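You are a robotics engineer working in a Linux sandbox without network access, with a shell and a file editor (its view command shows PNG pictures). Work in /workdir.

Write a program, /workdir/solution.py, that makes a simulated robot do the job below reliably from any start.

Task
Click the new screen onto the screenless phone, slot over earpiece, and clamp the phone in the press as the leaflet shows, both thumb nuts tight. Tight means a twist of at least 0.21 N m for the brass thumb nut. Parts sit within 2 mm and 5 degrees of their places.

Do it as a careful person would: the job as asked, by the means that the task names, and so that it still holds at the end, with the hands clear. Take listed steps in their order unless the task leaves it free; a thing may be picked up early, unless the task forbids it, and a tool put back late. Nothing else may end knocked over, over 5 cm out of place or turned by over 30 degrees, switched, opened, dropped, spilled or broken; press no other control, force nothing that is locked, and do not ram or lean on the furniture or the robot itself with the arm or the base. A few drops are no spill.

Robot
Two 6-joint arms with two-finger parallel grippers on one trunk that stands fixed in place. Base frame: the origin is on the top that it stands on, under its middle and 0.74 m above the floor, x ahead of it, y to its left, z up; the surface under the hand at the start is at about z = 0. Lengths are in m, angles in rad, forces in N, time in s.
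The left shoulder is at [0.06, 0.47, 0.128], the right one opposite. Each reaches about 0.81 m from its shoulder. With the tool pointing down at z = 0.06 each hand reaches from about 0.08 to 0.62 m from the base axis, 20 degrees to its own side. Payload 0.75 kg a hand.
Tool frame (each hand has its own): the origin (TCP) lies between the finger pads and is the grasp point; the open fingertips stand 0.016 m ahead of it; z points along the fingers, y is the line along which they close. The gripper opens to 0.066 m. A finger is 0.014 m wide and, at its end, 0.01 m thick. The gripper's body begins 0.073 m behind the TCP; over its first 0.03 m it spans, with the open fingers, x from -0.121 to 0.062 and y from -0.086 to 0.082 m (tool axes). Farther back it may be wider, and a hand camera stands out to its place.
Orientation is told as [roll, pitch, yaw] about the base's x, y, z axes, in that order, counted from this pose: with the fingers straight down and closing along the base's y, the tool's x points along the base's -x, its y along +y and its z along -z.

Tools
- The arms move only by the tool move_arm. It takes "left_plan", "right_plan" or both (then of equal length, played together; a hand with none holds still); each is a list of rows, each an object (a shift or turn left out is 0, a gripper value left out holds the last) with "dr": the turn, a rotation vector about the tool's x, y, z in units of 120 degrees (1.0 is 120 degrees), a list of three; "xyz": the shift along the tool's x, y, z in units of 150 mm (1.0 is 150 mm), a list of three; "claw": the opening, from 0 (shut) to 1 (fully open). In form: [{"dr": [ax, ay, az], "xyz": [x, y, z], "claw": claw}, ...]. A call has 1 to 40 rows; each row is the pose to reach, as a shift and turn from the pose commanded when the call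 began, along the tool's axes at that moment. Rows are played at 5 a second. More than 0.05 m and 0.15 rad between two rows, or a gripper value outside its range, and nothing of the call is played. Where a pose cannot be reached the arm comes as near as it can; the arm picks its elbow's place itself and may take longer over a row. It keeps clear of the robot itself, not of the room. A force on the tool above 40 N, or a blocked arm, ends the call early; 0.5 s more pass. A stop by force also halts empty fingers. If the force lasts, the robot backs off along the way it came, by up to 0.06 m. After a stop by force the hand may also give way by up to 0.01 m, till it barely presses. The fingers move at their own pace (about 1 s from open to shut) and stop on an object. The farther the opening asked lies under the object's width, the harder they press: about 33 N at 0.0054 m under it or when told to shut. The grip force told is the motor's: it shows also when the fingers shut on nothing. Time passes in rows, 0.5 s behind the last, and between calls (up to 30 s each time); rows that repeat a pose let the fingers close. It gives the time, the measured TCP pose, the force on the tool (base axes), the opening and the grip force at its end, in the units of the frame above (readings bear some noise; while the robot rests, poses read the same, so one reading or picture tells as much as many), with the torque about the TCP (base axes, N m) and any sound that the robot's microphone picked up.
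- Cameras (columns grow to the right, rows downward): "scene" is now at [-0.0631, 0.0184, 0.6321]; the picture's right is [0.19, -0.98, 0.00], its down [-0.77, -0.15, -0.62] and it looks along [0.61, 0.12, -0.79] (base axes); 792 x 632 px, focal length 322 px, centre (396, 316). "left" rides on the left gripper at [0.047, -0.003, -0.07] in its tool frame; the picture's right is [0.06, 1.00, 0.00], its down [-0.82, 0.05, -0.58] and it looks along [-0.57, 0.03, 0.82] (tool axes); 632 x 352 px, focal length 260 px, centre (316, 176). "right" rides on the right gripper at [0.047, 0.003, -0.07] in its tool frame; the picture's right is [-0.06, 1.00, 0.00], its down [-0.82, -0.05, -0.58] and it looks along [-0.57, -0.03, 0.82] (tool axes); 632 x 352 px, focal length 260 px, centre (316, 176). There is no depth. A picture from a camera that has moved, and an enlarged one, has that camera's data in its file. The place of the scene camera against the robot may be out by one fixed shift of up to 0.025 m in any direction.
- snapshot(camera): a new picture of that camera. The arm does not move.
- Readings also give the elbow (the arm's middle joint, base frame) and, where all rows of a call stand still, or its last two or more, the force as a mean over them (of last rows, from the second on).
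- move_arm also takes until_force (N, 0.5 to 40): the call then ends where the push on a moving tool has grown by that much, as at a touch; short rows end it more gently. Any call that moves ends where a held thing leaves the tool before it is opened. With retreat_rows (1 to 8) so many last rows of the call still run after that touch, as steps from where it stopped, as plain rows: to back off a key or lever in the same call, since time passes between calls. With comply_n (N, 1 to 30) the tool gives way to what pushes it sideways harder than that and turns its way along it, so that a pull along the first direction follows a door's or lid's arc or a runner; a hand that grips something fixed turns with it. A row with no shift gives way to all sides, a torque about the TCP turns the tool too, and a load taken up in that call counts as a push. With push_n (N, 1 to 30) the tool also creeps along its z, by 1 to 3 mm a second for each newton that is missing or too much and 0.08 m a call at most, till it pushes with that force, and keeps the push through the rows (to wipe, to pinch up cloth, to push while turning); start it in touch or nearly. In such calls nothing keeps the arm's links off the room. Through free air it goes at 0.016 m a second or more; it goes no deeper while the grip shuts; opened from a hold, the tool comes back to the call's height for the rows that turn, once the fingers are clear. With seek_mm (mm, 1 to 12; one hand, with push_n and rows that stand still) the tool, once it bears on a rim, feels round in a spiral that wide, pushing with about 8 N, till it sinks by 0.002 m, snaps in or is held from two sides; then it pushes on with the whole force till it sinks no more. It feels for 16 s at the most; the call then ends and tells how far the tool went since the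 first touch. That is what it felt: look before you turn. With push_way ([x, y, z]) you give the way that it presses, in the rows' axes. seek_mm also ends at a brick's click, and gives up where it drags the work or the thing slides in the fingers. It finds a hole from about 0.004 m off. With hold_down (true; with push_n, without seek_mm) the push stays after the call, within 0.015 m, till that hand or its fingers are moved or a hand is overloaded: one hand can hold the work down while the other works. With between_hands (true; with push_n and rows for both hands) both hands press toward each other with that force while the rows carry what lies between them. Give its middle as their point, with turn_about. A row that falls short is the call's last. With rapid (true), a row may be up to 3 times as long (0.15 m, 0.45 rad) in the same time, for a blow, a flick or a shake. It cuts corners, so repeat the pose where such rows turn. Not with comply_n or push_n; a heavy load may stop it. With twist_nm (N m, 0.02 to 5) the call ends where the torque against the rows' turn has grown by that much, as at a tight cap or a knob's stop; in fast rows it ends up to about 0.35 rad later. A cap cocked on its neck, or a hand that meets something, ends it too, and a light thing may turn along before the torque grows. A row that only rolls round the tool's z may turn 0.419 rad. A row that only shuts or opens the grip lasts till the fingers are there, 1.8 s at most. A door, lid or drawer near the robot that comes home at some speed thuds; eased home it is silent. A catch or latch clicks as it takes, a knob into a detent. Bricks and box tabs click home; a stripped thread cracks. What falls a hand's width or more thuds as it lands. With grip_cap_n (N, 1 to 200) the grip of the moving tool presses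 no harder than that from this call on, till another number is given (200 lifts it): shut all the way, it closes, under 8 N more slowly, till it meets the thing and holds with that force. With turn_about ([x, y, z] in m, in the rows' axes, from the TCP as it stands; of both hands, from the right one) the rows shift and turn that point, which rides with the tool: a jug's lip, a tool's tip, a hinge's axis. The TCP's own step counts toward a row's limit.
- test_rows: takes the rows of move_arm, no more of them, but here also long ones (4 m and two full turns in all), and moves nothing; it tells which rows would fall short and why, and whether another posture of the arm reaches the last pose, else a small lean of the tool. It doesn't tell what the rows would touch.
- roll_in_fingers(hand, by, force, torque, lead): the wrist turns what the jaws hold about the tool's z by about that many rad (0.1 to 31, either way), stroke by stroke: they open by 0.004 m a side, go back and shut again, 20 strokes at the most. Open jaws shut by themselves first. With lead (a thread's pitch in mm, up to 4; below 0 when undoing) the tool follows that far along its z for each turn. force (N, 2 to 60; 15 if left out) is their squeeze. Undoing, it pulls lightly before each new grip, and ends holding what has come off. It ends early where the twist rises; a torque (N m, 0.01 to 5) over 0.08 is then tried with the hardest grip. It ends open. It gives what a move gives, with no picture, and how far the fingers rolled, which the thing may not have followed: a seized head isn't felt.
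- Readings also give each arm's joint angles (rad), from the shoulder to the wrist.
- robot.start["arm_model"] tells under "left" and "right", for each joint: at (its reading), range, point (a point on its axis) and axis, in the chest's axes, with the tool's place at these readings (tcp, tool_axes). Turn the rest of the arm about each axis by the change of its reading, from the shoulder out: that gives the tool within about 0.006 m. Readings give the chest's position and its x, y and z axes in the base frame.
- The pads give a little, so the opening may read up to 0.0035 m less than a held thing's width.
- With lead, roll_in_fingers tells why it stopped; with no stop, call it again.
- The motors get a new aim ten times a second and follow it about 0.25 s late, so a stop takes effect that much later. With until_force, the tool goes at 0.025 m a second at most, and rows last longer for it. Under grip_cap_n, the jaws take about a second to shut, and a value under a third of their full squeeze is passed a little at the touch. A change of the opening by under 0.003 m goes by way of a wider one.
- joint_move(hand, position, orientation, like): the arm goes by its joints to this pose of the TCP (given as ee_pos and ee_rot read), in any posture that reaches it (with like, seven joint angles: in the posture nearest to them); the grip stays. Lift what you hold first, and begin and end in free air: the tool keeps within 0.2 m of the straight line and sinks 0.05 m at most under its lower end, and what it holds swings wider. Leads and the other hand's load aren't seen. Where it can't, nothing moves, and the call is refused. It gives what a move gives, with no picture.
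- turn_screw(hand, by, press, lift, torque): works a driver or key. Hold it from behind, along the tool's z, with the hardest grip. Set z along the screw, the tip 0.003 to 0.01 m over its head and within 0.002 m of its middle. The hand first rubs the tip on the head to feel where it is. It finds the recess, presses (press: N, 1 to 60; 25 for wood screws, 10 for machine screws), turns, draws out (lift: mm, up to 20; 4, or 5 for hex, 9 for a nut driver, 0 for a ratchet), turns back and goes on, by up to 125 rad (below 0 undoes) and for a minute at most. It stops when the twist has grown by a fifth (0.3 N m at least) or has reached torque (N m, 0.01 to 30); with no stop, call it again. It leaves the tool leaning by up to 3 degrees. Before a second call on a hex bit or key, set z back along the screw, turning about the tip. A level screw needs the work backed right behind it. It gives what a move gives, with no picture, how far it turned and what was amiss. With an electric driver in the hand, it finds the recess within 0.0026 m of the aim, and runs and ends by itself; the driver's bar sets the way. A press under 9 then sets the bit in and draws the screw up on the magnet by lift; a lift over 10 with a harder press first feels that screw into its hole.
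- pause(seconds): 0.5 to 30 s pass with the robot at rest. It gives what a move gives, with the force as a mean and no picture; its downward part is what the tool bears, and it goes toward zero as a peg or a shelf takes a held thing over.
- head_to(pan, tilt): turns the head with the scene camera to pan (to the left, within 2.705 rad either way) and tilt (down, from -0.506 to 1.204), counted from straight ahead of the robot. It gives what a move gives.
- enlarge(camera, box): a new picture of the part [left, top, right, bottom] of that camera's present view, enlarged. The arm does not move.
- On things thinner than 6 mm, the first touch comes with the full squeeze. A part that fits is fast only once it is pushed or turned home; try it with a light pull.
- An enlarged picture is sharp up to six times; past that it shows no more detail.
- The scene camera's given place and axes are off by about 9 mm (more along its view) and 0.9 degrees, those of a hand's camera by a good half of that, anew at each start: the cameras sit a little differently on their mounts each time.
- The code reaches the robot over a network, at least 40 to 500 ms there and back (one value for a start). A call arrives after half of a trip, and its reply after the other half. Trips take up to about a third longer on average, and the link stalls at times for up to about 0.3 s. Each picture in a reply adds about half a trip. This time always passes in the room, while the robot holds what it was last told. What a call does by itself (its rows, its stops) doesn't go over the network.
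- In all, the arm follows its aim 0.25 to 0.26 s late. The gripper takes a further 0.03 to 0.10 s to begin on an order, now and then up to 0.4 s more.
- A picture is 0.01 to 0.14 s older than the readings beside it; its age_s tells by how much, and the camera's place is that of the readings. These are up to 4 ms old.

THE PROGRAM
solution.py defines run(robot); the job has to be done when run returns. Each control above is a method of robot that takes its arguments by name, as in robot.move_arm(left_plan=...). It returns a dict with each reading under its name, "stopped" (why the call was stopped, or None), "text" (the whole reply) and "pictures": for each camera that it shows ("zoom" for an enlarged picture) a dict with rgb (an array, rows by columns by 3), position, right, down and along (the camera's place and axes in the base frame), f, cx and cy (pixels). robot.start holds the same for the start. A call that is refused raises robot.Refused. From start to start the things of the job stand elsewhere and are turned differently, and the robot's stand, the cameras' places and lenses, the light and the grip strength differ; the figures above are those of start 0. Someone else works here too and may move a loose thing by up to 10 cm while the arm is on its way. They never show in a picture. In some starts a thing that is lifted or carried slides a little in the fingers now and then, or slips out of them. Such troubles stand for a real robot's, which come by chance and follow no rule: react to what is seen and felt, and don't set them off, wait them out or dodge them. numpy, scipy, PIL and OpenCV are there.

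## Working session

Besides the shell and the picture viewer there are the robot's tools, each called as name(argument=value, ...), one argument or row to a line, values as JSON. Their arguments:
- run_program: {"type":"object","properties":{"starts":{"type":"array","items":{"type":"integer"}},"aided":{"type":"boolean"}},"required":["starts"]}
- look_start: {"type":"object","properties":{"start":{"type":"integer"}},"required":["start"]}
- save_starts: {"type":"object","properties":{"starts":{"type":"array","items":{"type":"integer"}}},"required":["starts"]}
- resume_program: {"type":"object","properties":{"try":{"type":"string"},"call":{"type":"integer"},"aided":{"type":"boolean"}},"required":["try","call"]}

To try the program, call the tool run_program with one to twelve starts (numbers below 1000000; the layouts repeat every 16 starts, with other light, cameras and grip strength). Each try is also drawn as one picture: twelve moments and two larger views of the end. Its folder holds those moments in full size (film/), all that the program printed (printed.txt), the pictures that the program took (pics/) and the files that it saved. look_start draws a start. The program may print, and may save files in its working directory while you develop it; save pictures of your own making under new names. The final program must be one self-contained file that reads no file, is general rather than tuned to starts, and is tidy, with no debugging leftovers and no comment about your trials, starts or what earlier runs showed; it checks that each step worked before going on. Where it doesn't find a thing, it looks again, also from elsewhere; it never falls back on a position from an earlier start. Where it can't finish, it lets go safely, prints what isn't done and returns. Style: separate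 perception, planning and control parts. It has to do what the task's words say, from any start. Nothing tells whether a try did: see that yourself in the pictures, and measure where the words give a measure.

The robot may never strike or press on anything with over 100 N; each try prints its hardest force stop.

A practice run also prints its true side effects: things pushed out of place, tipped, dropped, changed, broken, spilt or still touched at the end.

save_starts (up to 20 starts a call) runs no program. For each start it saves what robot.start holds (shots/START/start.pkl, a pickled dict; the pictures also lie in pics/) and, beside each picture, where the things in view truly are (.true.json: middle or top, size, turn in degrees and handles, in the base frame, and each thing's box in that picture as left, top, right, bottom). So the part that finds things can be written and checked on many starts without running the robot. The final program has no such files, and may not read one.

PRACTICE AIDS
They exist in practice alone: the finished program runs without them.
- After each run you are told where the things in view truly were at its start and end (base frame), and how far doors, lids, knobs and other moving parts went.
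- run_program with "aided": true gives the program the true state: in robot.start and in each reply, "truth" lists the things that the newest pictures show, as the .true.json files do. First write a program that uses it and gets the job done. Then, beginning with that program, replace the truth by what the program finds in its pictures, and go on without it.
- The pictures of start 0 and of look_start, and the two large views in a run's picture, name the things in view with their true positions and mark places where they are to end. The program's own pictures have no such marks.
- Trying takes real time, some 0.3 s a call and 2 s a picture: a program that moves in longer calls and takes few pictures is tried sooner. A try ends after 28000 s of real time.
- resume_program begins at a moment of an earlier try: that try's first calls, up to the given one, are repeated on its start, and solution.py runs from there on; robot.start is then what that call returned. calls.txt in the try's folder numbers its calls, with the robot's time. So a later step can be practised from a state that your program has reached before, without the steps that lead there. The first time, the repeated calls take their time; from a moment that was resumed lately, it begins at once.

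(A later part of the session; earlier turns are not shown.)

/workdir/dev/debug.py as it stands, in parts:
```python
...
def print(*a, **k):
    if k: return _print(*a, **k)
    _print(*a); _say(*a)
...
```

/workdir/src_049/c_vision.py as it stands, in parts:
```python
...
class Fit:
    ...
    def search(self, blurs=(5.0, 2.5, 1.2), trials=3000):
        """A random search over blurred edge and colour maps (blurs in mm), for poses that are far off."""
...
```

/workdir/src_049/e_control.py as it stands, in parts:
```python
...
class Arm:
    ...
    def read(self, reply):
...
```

```bash
cd /workdir && cat src/b_shapes.py; cd runs/053_start403; python3 ../../dev/m.py /tmp/a.png 2 900 fit_030_stack.jpg fit_033_stack.jpg fit_036_stack.jpg fit_040_stack.jpg fit_052_stack.jpg fit_061_stack.jpg
```

```text
STUD_X, STUD_TOP = 84 * MM, 61 * MM
RIB_TOP, RIB_SPACING = 14 * MM, 82 * MM
THREAD_LEAD = 1.25 * MM / (2 * np.pi)
WHEEL_MIDDLE = np.array([0, 0, 9.9]) * MM
FINGER_TIP = np.array([4.0, 0, 15.8]) * MM
FULL_GAP = 66 * MM


def surround(colour, half_length, half_width, weight, pieces=1):
    """Patches that ask for another colour all round a rectangle, whose long sides may be cut in pieces."""
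    x, y, cuts = half_length, half_width, np.linspace(-half_length, half_length, pieces + 1)
    boxes = [(a, b, *side) for a, b in zip(cuts, cuts[1:]) for side in ((y + 5, y + 9), (-y - 9, -y - 5))]
    boxes += [(x + 5, x + 9, -y, y), (-x - 9, -x - 5, -y, y)]
    return [(colour, -weight / len(boxes), *box) for box in boxes]


def press_shape():
    x, y = 111.65, 45.25
    s = Shape(2 * x, 2 * y, 14)
    s.frame(-x, x, -y, y, 13.3, (30, 14))
    s.frame(-x, x, -y, y, 0.5, (14, 6), weight=0.3)
    s.block(-x, x, -y, y, 0, 13.3)
    for k in (-1, 1):
        s.line((k * 133.5, -11.7, 5.5), (k * 133.5, 11.7, 5.5), 5)
        for j in (-1, 1):
            s.line((k * x, j * 11.7, 5.5), (k * 133.5, j * 11.7, 5.5), 4)
        s.ring(k * 124, 0, 8.8, 4.5, 10, weight=0.5)
        s.block(k * x, k * 133.5, -11.7, 11.7, 0, 5.4)
        s.rod(k * 84, 0, 15, 58.8, 3.9, 16)
        s.ring(k * 84, 0, 13.8, 3.9, 12)
        s.ring(k * 84, 0, 43.6, 3.9, 12, weight=0.5)
        s.ring(k * 84, 0, 60.8, 2.9, 12)
        s.drum(k * 84, 0, 13.8, 58.8, 3.9)
    s.patches = [('grey', 1, -108, 108, -42, 42)] + surround('grey', 111, 45, 0.9)
    return s


def mould_shape():
    x, y, floor, wall = 96.9, 25.9, 7.7, 11.8
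    s = Shape(2 * x, 2 * y, 8)
    s.block(-x, x, -y, y, 0, floor)
    for k in (-1, 1):
        s.ring(k * 84, 0, floor, 4.87, 16)
        for z, weight in ((floor, 1), (0.2, 0.4)):
            s.line((k * x, -y, z), (k * x, y, z), 10, weight=weight)
            s.line((-48.8, k * y, z), (48.8, k * y, z), 18, weight=weight)
            for j in (-1, 1):
                s.line((k * 65.7, j * y, z), (k * x, j * y, z), 6, weight=weight)
        for end in (64, 65.7):
            s.line((k * end, -30, wall), (k * end, 30, wall), 8, weight=0.5)
        s.block(k * 48.8, k * 65.7, -32.8, 32.8, 0, floor)
        s.block(k * 64, k * 65.7, -32.8, 32.8, 0, wall)
        for j in (-1, 1):
            s.line((k * 48.8, j * 32.8, wall), (k * 65.7, j * 32.8, wall), 4)
            s.line((k * 48.8, j * 32.8, 0.2), (k * 65.7, j * 32.8, 0.2), 4, weight=0.4)
            s.line((k * 48.8, j * 31, wall), (k * 64, j * 31, wall), 3, weight=0.4)
            s.line((k * 48.8, j * y, floor), (k * 48.8, j * 30, floor), 2)
            s.block(k * 48.8, k * 65.7, j * 31, j * 32.8, 0, wall)
    s.patches = [('green', 1, -94, 94, -22, 22)] + surround('green', 97, 29, 0.5)
    return s


def slab_shape(x, y, top, colour):
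    """The pad or the plate: a slab with a hole for each stud."""
    s = Shape(2 * x, 2 * y, top)
    s.frame(-x, x, -y, y, top - 0.3, (32, 12))
    s.frame(-x, x, -y, y, 0.25, (24, 8), weight=0.4)
    s.block(-x, x, -y, y, 0, top - 0.3)
    for k in (-1, 1):
        s.ring(k * 84, 0, top - 0.3, 4.85, 16)
    s.patches = [(colour, 1, 3 - x, x - 3, 3 - y, y - 3)] + surround(colour, x, y + 3, 1.4, pieces=2)
    return s


def phone_shape():
    """The open phone, with its earpiece toward -x."""
    x, y, floor = 62.45, 29.42, 5.5
    s = Shape(2 * x, 2 * y, floor, symmetry=2 * np.pi)
    s.frame(-x, x, -y, y, 6.7, (18, 8), LESS_RED, 0.5, corner=7.9)
    s.frame(-58.67, 58.67, -25.58, 25.58, floor, (18, 8), DARKER, 0.7, corner=4.7)
    s.frame(-22.05, 46.1, -20, 20, floor, (16, 10), LIGHTER)
    s.frame(-44.1, -30.1, -14, 14, floor, (4, 8), BLUER)
    s.frame(-56.1, -51.1, -8, 8, floor, (1, 4), LIGHTER)
    s.ring(-53.6, 15, floor, 2.3, 8, LIGHTER)
    s.block(-x, x, -y, y, 0, floor, corner=7.9)
    s.patches = [('brass', 0.6, -42, -32, -12, 12), ('dim', 0.4, -19, 43, -17, 17), ('brass', -0.5, -24, 50, -22, 22),
                 ('brass', -0.3, -58, -50, -20, 20), ('dark', -0.2, -28, -25, -20, 20), ('dark', -0.2, 49, 55, -20, 20)]
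    return s


def screen_shape():
    """The screen, with its slot toward -x."""
    x, y, top = 61, 28.13, 2
    s = Shape(2 * x, 2 * y, top, symmetry=2 * np.pi)
    s.frame(-x, x, -y, y, top, (18, 10), DARKER, 0.7, corner=7)
    s.frame(-45.76, 45.76, -25.3, 25.3, top, (20, 12), LIGHTER)
    s.frame(47.8, 57.7, -26.8, -15, top, (3, 3), REDDER)
    s.frame(-54.75, -51.9, -5.5, 5.5, top, (0, 3), LIGHTER)
    s.ring(-53.3, 14.9, top, 1.57, 6, LIGHTER)
    s.block(-x, x, -y, y, 0, top, corner=7)
    s.patches = [('dim', 0.35, -42, 42, -22, 22), ('white', 0.2, -58, -49, -24, -10), ('white', 0.2, 49, 58, -8, 24),
                 ('green', 0.25, 50, 56, -24, -16), ('green', -0.3, -58, 44, -24, 24),
                 ('white', -0.2, -42, 42, -22, 22)]
    return s


def nut_shape():
    """A thumb nut: a wheel with a hub under it."""
    s = Shape(30, 30, 16, symmetry=0)
    s.ring(0, 0, 15.55, 15, 40)
    s.ring(0, 0, 15.55, 4.35, 16)
    s.ring(0, 0, 4.2, 15, 32, weight=0.6)
    s.ring(0, 0, 0.1, 8.7, 24)
    s.ring(0, 0, 0.1, 4.35, 16)
    s.rod(0, 0, 5, 14.5, 15, 4, 0.5)
    s.drum(0, 0, 4.2, 15.55, 15)
    s.drum(0, 0, 0.1, 4.2, 8.7)
    s.patches = [('brass or glare', 1, -10, 10, -10, 10)] + surround('brass or glare', 15, 15, 0.7)
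    return s


def mat_shape(x, y, rows, half_length):
    """A mat with its middle at x, y, and the raised blocks on which parts are laid out."""
    s = Shape()
    s.block(x - 115, x + 115, y - 125, y + 125, 0, 4)
    for row in rows:
        s.block(-half_length, half_length, row - 21.5, row + 21.5, 0, 14)
    return s


def robot_shape(shoulders):
    """The feet of the mast and of the arms."""
    s = Shape()
    s.drum(0, 0, 0, 250, 30)
    s.drum(0, 0, 0, 25, 60)
    for x, y, _ in shoulders:
        s.drum(x / MM, y / MM, 0, 180, 92)
        s.drum(x / MM, y / MM, 0, 20, 105)
    return s


def finger_shape(k):
    """The finger on the tool's side k (1 or -1), in the tool's axes with the gripper shut."""
    s = Shape()
    s.line((8, -k * 0.13, 15.85), (-0.84, -k * 0.2, 15.72), 10)
    s.line((-0.84, -k * 0.2, 15.72), (-18.88, k * 4.73, -35), 30)
    s.line((8.82, k * 2.0, 15.84), (16.1, k * 17.4, -20), 30)
    s.line((2.4, k * 1.9, -1.3), (7.16, k * 4.15, -25), 12)
    return s


def blade_shape(k):
    """The room that a finger takes, a little widened."""
    s = Shape()
    s.hull([(x, k * y, z) for x, y, z in [(-1.5, -0.8, 16.5), (9.6, -0.8, 16.5), (-1.5, 2.8, 16.5), (9.6, 2.8, 16.5),
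                                         (-27, 6, -55), (-27, 28, -55), (24, 6, -55), (24, 30, -55),
                                         (18, 20, -22), (-15, 20, -22)]])
    s.block(10, 27, k * 3, k * 27, -55, -30)
    s.block(-30, 28, k * 3, k * 45, -75, -55)
    return s


def gripper_shape():
    """The room that the gripper's body takes: rail, housing, camera and wrist."""
    s = Shape()
    s.block(-30, 30, -86, 86, -105, -73)
    s.block(-121, -30, -30, 30, -150, -73)
    s.hull([(x, y, z) for x, z in [(30, -82), (64, -58), (77, -77), (43, -101)] for y in (-22, 22)])
    s.block(-40, 40, -45, 45, -240, -105)
    return s
```

View /tmp/a.png

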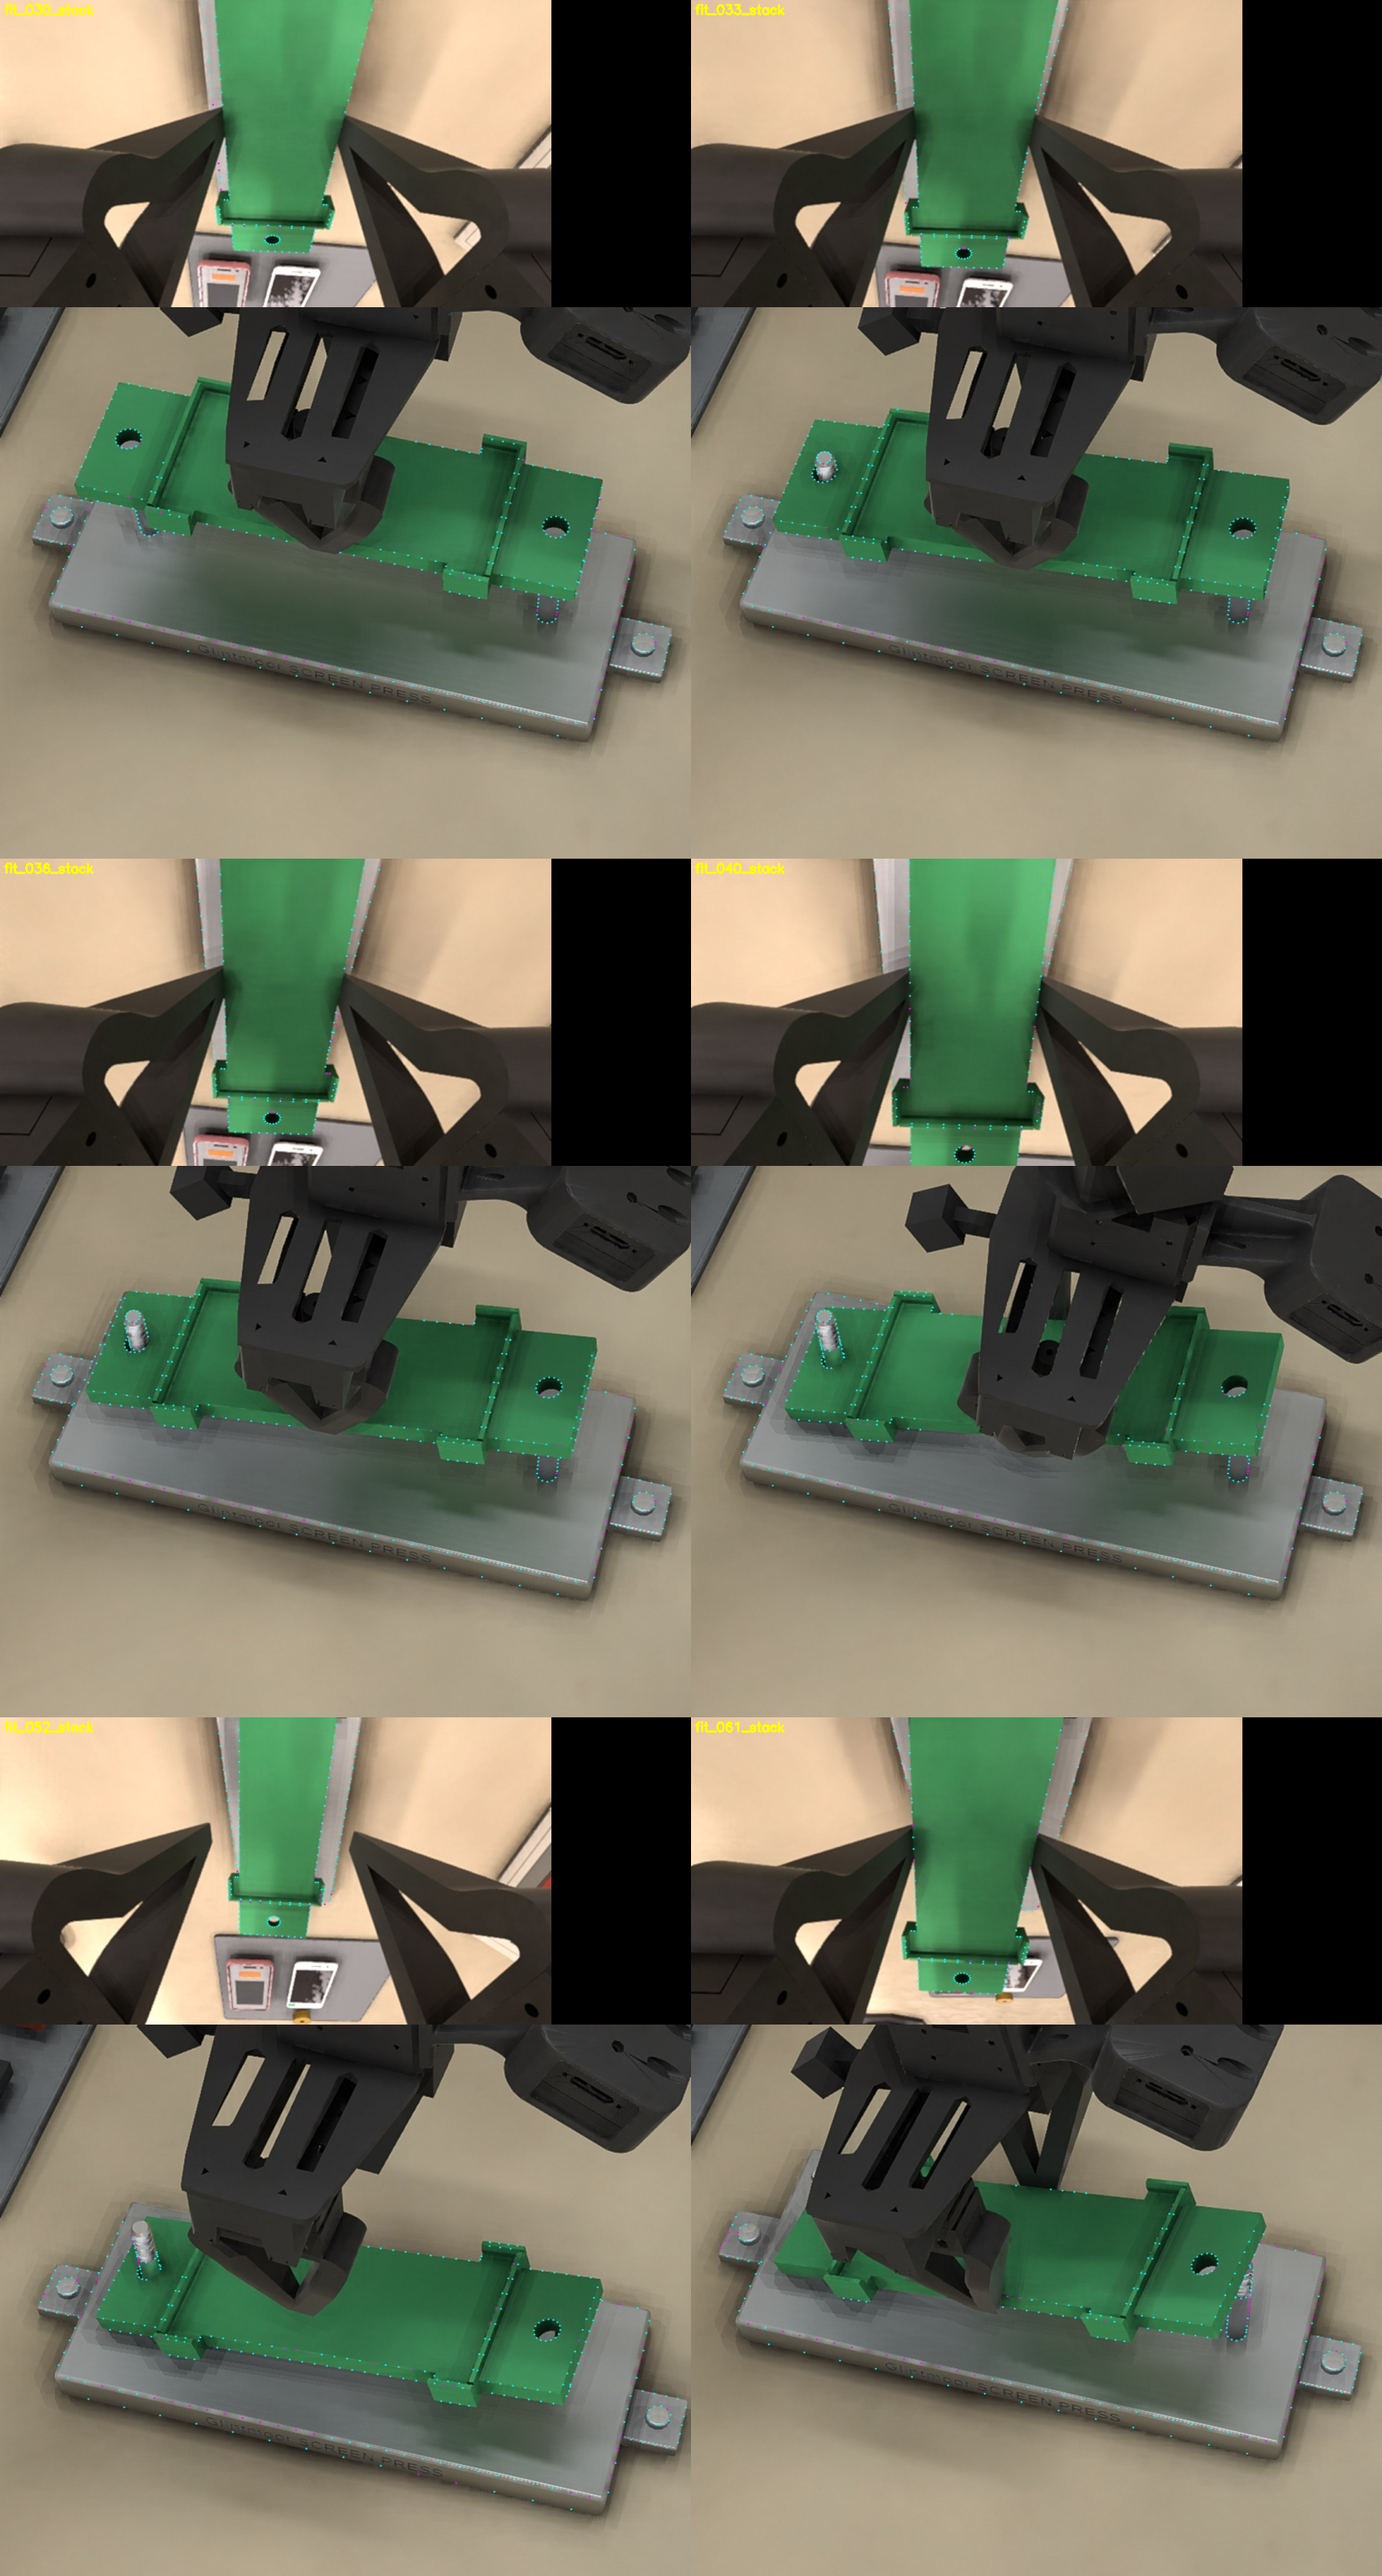

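```bash
cd /workdir && cat > /tmp/slab.py <<'EOF'
import glob,re,numpy as np,sys
pat=re.compile(r'in press \(([^)]*)\)')
rows=[]
for f in sorted(glob.glob('runs/0[3-9]*/log.txt')):
    L=open(f).read().split('\n')
    seq=None; name=None; state=None; out=[]
    for i,l in enumerate(L):
        m=re.search(r'\] stack (\w+) ',l)
        if m: name=m.group(1)
        if 'sink/enter' in l: state='sink'
        elif re.search(r'\] +[lr] ',l):
            state=re.search(r'\] +[lr] (\S+)',l).group(1)
        m=pat.search(l)
        if m and name in('mould','pad','plate'):
            v=[float(x) for x in m.group(1).replace('|','').split()]
            hi=v[2]+84*abs(np.sin(np.radians(v[4])))
            out.append((name,state,v,hi,l[1:5]))
    # group
    cur=[];
    for k,(name,state,v,hi,c) in enumerate(out):
        if state=='sink' :
            if not cur: cur=[out[k-1]]
            cur.append(out[k])
        elif cur:
            cur.append(out[k]); rows.append((f.split('/')[1],cur)); cur=[]
print(len(rows))
n1=0
for r,cur in rows:
    s=[c for c in cur[1:-1]]
    if len(s)==1 and s[0][3]<57: n1+=1; continue
    print(r,cur[0][0],cur[0][4],'pre(%.1f %.1f yaw %.1f)'%(cur[0][2][0],cur[0][2][1],(cur[0][2][5]+90)%180-90),' | '.join('x%.1f y%.1f z%.1f t%.1f yaw%.1f hi %.1f'%(c[2][0],c[2][1],c[2][2],c[2][4],(c[2][5]+90)%180-90,c[3]) for c in s),'->',cur[-1][1],'z%.1f t%.1f'%(cur[-1][2][2],cur[-1][2][4]))
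print('clean',n1)
EOF
python3 /tmp/slab.py
```

```text
187
036_start10 plate 265  pre(-0.6 0.5 yaw -0.1) x-0.0 y0.9 z56.5 t0.4 yaw-0.1 hi 57.1 -> go z37.0 t-0.0
038_start11 pad 138  pre(0.6 -0.0 yaw 0.2) x0.9 y0.5 z57.5 t0.2 yaw0.0 hi 57.8 -> go/let_go z29.2 t0.0
038_start11 plate 181  pre(0.3 -0.3 yaw 0.1) x1.0 y0.8 z60.5 t0.1 yaw0.0 hi 60.6 | x0.9 y0.6 z57.1 t0.3 yaw0.0 hi 57.5 -> go/let_go z37.3 t0.0
038_start13 pad 193  pre(-1.0 -0.0 yaw 0.2) x0.2 y0.4 z56.9 t0.4 yaw0.1 hi 57.5 -> go/let_go z29.3 t0.1
038_start15 pad 104  pre(-0.5 -0.1 yaw 0.1) x0.9 y0.6 z57.0 t0.8 yaw0.3 hi 58.2 -> go/let_go z29.6 t0.2
038_start15 plate 129  pre(-1.0 -0.7 yaw -0.1) x0.5 y0.2 z59.5 t0.4 yaw0.1 hi 60.1 | x1.0 y0.3 z55.9 t0.7 yaw0.2 hi 56.9 -> go/let_go z37.4 t0.1
040_start104 plate 269  pre(-1.2 -0.9 yaw 0.1) x-0.0 y-0.3 z57.0 t0.3 yaw0.1 hi 57.4 -> go/let_go z37.4 t0.2
040_start108 pad 105  pre(0.1 -0.6 yaw -0.1) x0.9 y0.3 z56.8 t0.9 yaw0.0 hi 58.1 -> go/let_go z29.5 t0.2
040_start108 plate 127  pre(-0.5 -1.1 yaw 0.2) x0.8 y-0.5 z56.9 t0.6 yaw0.2 hi 57.8 -> go/let_go z37.4 t0.0
040_start112 pad 105  pre(0.7 -0.4 yaw 0.0) x0.9 y0.0 z56.8 t0.6 yaw0.1 hi 57.7 -> go/let_go z29.4 t0.2
040_start112 plate 144  pre(-0.3 -0.9 yaw -0.1) x0.0 y-0.4 z58.6 t-0.1 yaw-0.1 hi 58.7 -> go/let_go z37.4 t0.0
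040_start114 plate 132  pre(-0.1 -0.9 yaw 0.0) x0.7 y-0.2 z59.1 t0.6 yaw-0.1 hi 60.0 | x0.7 y0.0 z55.8 t0.7 yaw-0.2 hi 56.8 -> slide_down/place z45.4 t-0.1
040_start115 pad 174  pre(-0.7 -0.1 yaw 0.1) x1.1 y0.7 z57.2 t1.1 yaw0.1 hi 58.8 -> go/let_go z29.3 t-0.0
040_start115 plate 196  pre(-0.7 -0.0 yaw 0.2) x1.2 y0.5 z56.2 t0.9 yaw0.2 hi 57.5 -> go/let_go z37.3 t0.2
040_start116 plate 127  pre(-0.7 0.3 yaw 0.1) x1.1 y0.6 z56.0 t0.8 yaw0.1 hi 57.2 -> go/let_go z29.4 t0.0
040_start117 pad 126  pre(-0.9 -0.7 yaw 0.0) x-0.8 y-0.6 z58.4 t0.5 yaw-0.1 hi 59.1 -> slide_down/place z44.4 t-0.7
040_start117 plate 205  pre(0.1 -0.2 yaw 0.0) x0.8 y-0.3 z57.8 t0.1 yaw0.0 hi 57.9 -> slide_down/place z46.9 t-0.4
040_start117 plate 271  pre(-0.4 -0.6 yaw 0.1) x-1.0 y-0.2 z57.3 t0.6 yaw0.1 hi 58.2 -> go/let_go z38.5 t-0.1
040_start117 plate 329  pre(0.3 -1.0 yaw 0.1) x0.4 y-0.9 z56.8 t0.9 yaw0.3 hi 58.1 -> slide_down/place z52.9 t0.1
040_start117 plate 368  pre(0.8 -0.4 yaw 0.0) x-0.2 y-0.6 z59.6 t0.6 yaw-0.1 hi 60.5 -> slide_down/place z48.2 t-0.1
040_start117 plate 403  pre(0.8 -0.5 yaw -0.1) x-0.3 y-0.7 z57.1 t1.2 yaw-0.2 hi 58.9 -> slide_down/place z44.5 t0.1
040_start117 plate 475  pre(0.5 0.2 yaw 0.0) x0.3 y0.8 z61.7 t0.7 yaw0.0 hi 62.7 | x0.6 y0.8 z61.6 t0.6 yaw0.1 hi 62.5 -> go/enter z66.1 t-0.2
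040_start117 plate 484  pre(0.6 -1.2 yaw 0.1) x0.0 y-1.4 z56.6 t0.8 yaw-0.1 hi 57.8 -> slide_down/place z43.8 t0.0
040_start117 plate 592  pre(1.1 0.1 yaw 0.0) x0.5 y0.5 z62.9 t0.1 yaw0.1 hi 63.0 | x0.2 y0.2 z61.4 t0.1 yaw0.0 hi 61.5 -> go/enter z66.7 t-0.3
040_start117 plate 601  pre(-0.0 -1.0 yaw -0.3) x-1.1 y-0.7 z59.7 t0.2 yaw0.0 hi 60.0 -> slide_down/place z45.7 t-0.3
040_start117 plate 667  pre(1.0 -0.4 yaw -0.3) x0.5 y0.3 z60.8 t-0.1 yaw-0.2 hi 60.9 | x0.2 y0.1 z60.8 t-0.1 yaw-0.1 hi 60.9 -> nudge/settle z67.0 t-0.6
040_start117 plate 678  pre(0.7 0.3 yaw 0.0) x0.6 y0.4 z61.1 t-0.1 yaw-0.1 hi 61.2 | x-0.1 y-0.1 z60.8 t0.1 yaw-0.2 hi 60.9 -> nudge/settle z65.8 t-0.4
040_start117 plate 688  pre(-0.5 -0.5 yaw -0.3) x-1.2 y-0.4 z58.8 t0.2 yaw0.1 hi 59.1 -> slide_down/place z42.2 t0.1
041_start108 pad 236  pre(0.3 0.3 yaw -0.1) x0.9 y0.2 z57.0 t0.4 yaw-0.1 hi 57.6 -> go/let_go z29.5 t0.2
041_start108 plate 387  pre(-0.7 -0.6 yaw 0.1) x0.6 y0.0 z57.3 t0.4 yaw0.0 hi 57.9 -> go/let_go z37.3 t-0.0
044_start105 plate 212  pre(-0.2 -1.1 yaw 0.1) x0.3 y-1.3 z60.5 t0.1 yaw0.0 hi 60.6 | x0.7 y-0.7 z57.7 t0.4 yaw-0.2 hi 58.3 -> slide_down/place z41.6 t-0.4
044_start107 plate 143  pre(-0.1 -0.8 yaw 0.2) x0.9 y-0.1 z57.4 t0.4 yaw0.1 hi 58.0 -> go/let_go z39.0 t1.6
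044_start109 mould  28  pre(0.2 0.2 yaw -0.1) x0.9 y0.8 z58.9 t0.4 yaw-0.1 hi 59.5 -> go/let_go z14.0 t0.2
044_start110 pad 104  pre(0.4 -0.4 yaw -0.1) x0.8 y0.4 z59.0 t0.4 yaw0.0 hi 59.6 | x1.0 y0.5 z54.9 t0.8 yaw0.0 hi 56.1 -> slide_down/place z36.6 t0.6
044_start110 plate 138  pre(-1.4 -0.6 yaw 0.0) x0.2 y0.2 z58.4 t0.2 yaw0.0 hi 58.7 -> go/let_go z37.5 t-0.0
044_start111 mould  32  pre(-0.4 0.3 yaw -0.2) x0.7 y0.8 z55.4 t1.1 yaw-0.2 hi 57.0 -> go/let_go z14.0 t0.1
044_start111 plate 219  pre(-1.0 -0.2 yaw 0.1) x-0.2 y0.7 z56.7 t0.3 yaw0.1 hi 57.1 -> go/let_go z36.9 t-0.1
044_start119 plate 128  pre(-0.6 -0.9 yaw 0.0) x0.4 y-0.6 z61.1 t0.3 yaw-0.1 hi 61.5 | x0.7 y-0.6 z60.2 t0.4 yaw-0.2 hi 60.8 -> nudge/settle z64.0 t-0.3
045_start208 plate 149  pre(-1.1 -0.5 yaw 0.0) x-0.2 y0.6 z57.7 t0.2 yaw0.0 hi 58.0 -> go/let_go z37.4 t0.0
045_start210 pad 119  pre(-0.2 -0.5 yaw 0.0) x0.4 y-0.3 z56.3 t0.8 yaw-0.1 hi 57.5 -> go/let_go z29.1 t-0.3
045_start210 plate 141  pre(-0.3 -0.3 yaw -0.1) x0.8 y-0.3 z61.1 t0.6 yaw-0.1 hi 62.0 | x0.4 y0.2 z59.2 t0.9 yaw-0.2 hi 60.5 -> nudge/settle z66.9 t-0.2
045_start210 plate 151  pre(-0.6 -0.5 yaw 0.0) x0.9 y0.3 z58.9 t0.4 yaw-0.2 hi 59.5 | x0.9 y0.4 z56.2 t0.7 yaw-0.3 hi 57.2 -> slide_down/place z44.1 t-0.4
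045_start212 plate 162  pre(-0.5 -0.4 yaw 0.1) x0.6 y0.6 z57.3 t1.0 yaw0.1 hi 58.8 -> go/let_go z37.4 t0.0
045_start213 pad 125  pre(-0.9 -1.0 yaw 0.1) x-0.2 y-0.4 z57.4 t0.8 yaw0.0 hi 58.6 -> go/let_go z29.9 t0.3
045_start213 plate 148  pre(-0.1 -0.3 yaw 0.2) x0.8 y0.8 z59.1 t0.7 yaw0.2 hi 60.1 | x0.8 y1.3 z56.7 t0.9 yaw0.1 hi 58.0 -> go/let_go z37.6 t0.2
045_start222 pad 139  pre(-0.4 -0.1 yaw -0.1) x0.1 y0.2 z57.1 t0.7 yaw-0.1 hi 58.1 -> go/let_go z29.4 t0.0
045_start222 plate 165  pre(-0.7 0.6 yaw -0.1) x0.7 y0.5 z57.5 t0.1 yaw-0.1 hi 57.6 -> go/let_go z37.2 t-0.1
045_start228 plate 136  pre(-0.4 0.1 yaw 0.1) x0.5 y0.9 z58.1 t0.6 yaw0.1 hi 59.0 -> go/let_go z37.5 t0.1
046_start230 plate 130  pre(-0.3 0.0 yaw 0.1) x0.8 y0.4 z58.4 t0.4 yaw0.1 hi 59.0 -> go/let_go z37.5 t0.1
046_start231 mould  29  pre(-0.7 -0.3 yaw -0.1) x0.9 y-0.3 z55.5 t1.2 yaw0.0 hi 57.3 -> go/let_go z13.9 t0.0
046_start231 pad 128  pre(-0.4 0.0 yaw 0.1) x1.0 y0.8 z55.5 t1.2 yaw0.2 hi 57.3 -> go/let_go z29.2 t0.0
046_start232 pad 124  pre(-0.8 -1.2 yaw 0.1) x-1.2 y-1.2 z60.1 t0.2 yaw0.1 hi 60.4 | x-1.2 y-1.3 z60.0 t0.2 yaw0.1 hi 60.3 -> go/enter z65.8 t-0.2
046_start232 pad 133  pre(1.3 0.5 yaw 0.0) x1.0 y1.0 z56.7 t0.3 yaw0.0 hi 57.1 -> go/let_go z29.6 t0.1
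046_start232 plate 158  pre(-1.3 -0.1 yaw 0.1) x0.5 y0.6 z57.7 t0.2 yaw0.0 hi 58.0 -> go/let_go z43.8 t-0.1
046_start235 pad 126  pre(-0.4 -0.7 yaw -0.2) x0.7 y-0.2 z56.6 t0.5 yaw-0.3 hi 57.3 -> slide_down/place z43.7 t0.0
046_start235 plate 154  pre(-0.1 -0.8 yaw 0.0) x0.9 y-0.4 z56.3 t0.7 yaw0.0 hi 57.3 -> go/let_go z37.3 t0.1
046_start236 plate 171  pre(-0.4 0.1 yaw 0.1) x0.5 y0.5 z56.3 t0.9 yaw0.2 hi 57.6 -> go/let_go z37.4 t0.2
046_start237 plate 129  pre(-0.2 -0.3 yaw 0.2) x0.8 y0.6 z56.5 t0.7 yaw0.2 hi 57.5 -> go/let_go z37.3 t0.0
046_start239 mould  28  pre(0.2 -0.0 yaw 0.1) x1.1 y0.9 z55.7 t0.9 yaw0.1 hi 57.0 -> go/let_go z13.9 t0.1
046_start239 pad 107  pre(-1.0 -0.3 yaw -0.3) x0.5 y0.6 z55.7 t0.9 yaw-0.1 hi 57.0 -> go/let_go z29.2 t0.1
046_start239 plate 130  pre(-0.3 0.3 yaw -0.1) x0.9 y0.9 z57.2 t0.2 yaw-0.1 hi 57.5 -> go/let_go z37.2 t0.1
046_start243 plate 187  pre(0.1 -0.2 yaw 0.1) x1.1 y0.7 z56.1 t0.7 yaw0.1 hi 57.1 -> go/let_go z37.3 t-0.0
047_start304 pad 121  pre(0.4 -0.6 yaw -0.1) x1.1 y0.5 z57.7 t0.5 yaw-0.1 hi 58.4 -> go/let_go z29.2 t0.1
047_start304 plate 143  pre(-0.7 -0.8 yaw 0.1) x0.8 y0.6 z57.7 t0.5 yaw0.1 hi 58.4 -> go/let_go z37.4 t-0.0
047_start306 plate 154  pre(-0.0 0.1 yaw 0.1) x0.7 y1.0 z57.3 t0.0 yaw-0.2 hi 57.3 -> go/let_go z37.1 t-0.2
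047_start308 plate 131  pre(-0.3 -1.2 yaw 0.1) x0.6 y0.0 z56.6 t0.9 yaw0.1 hi 57.9 -> go/let_go z37.1 t0.0
047_start309 mould  38  pre(0.3 -0.4 yaw 0.0) x0.8 y0.9 z56.2 t1.2 yaw-0.1 hi 58.0 -> go/let_go z14.2 t0.0
047_start316 plate 141  pre(-0.2 -0.6 yaw 0.0) x0.9 y0.1 z56.8 t1.0 yaw-0.1 hi 58.3 -> go/let_go z37.5 t0.1
047_start318 mould  27  pre(0.1 0.1 yaw 0.0) x1.0 y1.0 z57.9 t0.7 yaw0.1 hi 58.9 -> go/let_go z14.1 t0.1
047_start318 pad 126  pre(-0.5 -0.0 yaw -0.1) x0.3 y0.2 z58.7 t0.8 yaw-0.1 hi 59.9 | x1.0 y0.0 z55.5 t1.0 yaw0.0 hi 57.0 -> go/let_go z29.9 t0.2
047_start318 plate 157  pre(-0.5 0.1 yaw 0.3) x0.9 y0.1 z56.6 t0.3 yaw0.2 hi 57.0 -> go/let_go z37.5 t-0.0
053_start308 pad 116  pre(-0.3 -0.3 yaw -0.3) x1.3 y0.6 z56.5 t1.0 yaw-0.1 hi 58.0 -> slide_down/place z44.0 t0.0
053_start308 plate 180  pre(-0.6 -0.0 yaw -0.1) x-1.2 y0.5 z55.6 t-2.6 yaw-0.5 hi 59.4 -> go/let_go z36.4 t0.1
053_start401 pad 109  pre(0.1 -0.3 yaw 0.2) x0.1 y0.8 z55.1 t1.4 yaw0.3 hi 57.2 -> go/let_go z29.1 t-0.0
053_start401 plate 135  pre(-0.7 -0.3 yaw -0.1) x0.8 y0.2 z56.9 t0.7 yaw-0.1 hi 57.9 -> go/let_go z37.4 t-0.0
053_start403 mould  30  pre(0.1 -0.5 yaw 0.3) x0.8 y-1.3 z51.9 t-5.5 yaw1.3 hi 60.0 | x1.0 y-1.3 z47.8 t-8.1 yaw1.1 hi 59.6 -> slide_down/place z41.9 t-12.3
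053_start407 pad 123  pre(-0.6 -0.1 yaw 0.1) x0.7 y0.6 z59.7 t0.9 yaw0.0 hi 61.0 | x0.8 y0.7 z56.8 t1.1 yaw0.1 hi 58.4 -> slide_down/place z44.1 t0.1
053_start407 plate 154  pre(-0.0 -0.3 yaw 0.1) x0.4 y0.2 z58.1 t0.9 yaw0.1 hi 59.4 -> go/let_go z37.3 t-0.0
053_start415 mould  27  pre(-0.6 0.0 yaw 0.2) x0.0 y0.7 z55.6 t1.2 yaw0.3 hi 57.4 -> go/let_go z14.2 t0.2
053_start415 pad 130  pre(-1.2 -0.3 yaw 0.0) x-1.1 y-0.8 z60.3 t0.1 yaw0.0 hi 60.4 | x-1.1 y-1.0 z60.4 t0.1 yaw-0.1 hi 60.5 -> go/enter z64.0 t-0.1
053_start415 plate 161  pre(-0.3 0.0 yaw -0.1) x0.9 y1.0 z56.8 t0.8 yaw-0.2 hi 58.0 -> slide_down/place z43.7 t-0.2
clean 106
```

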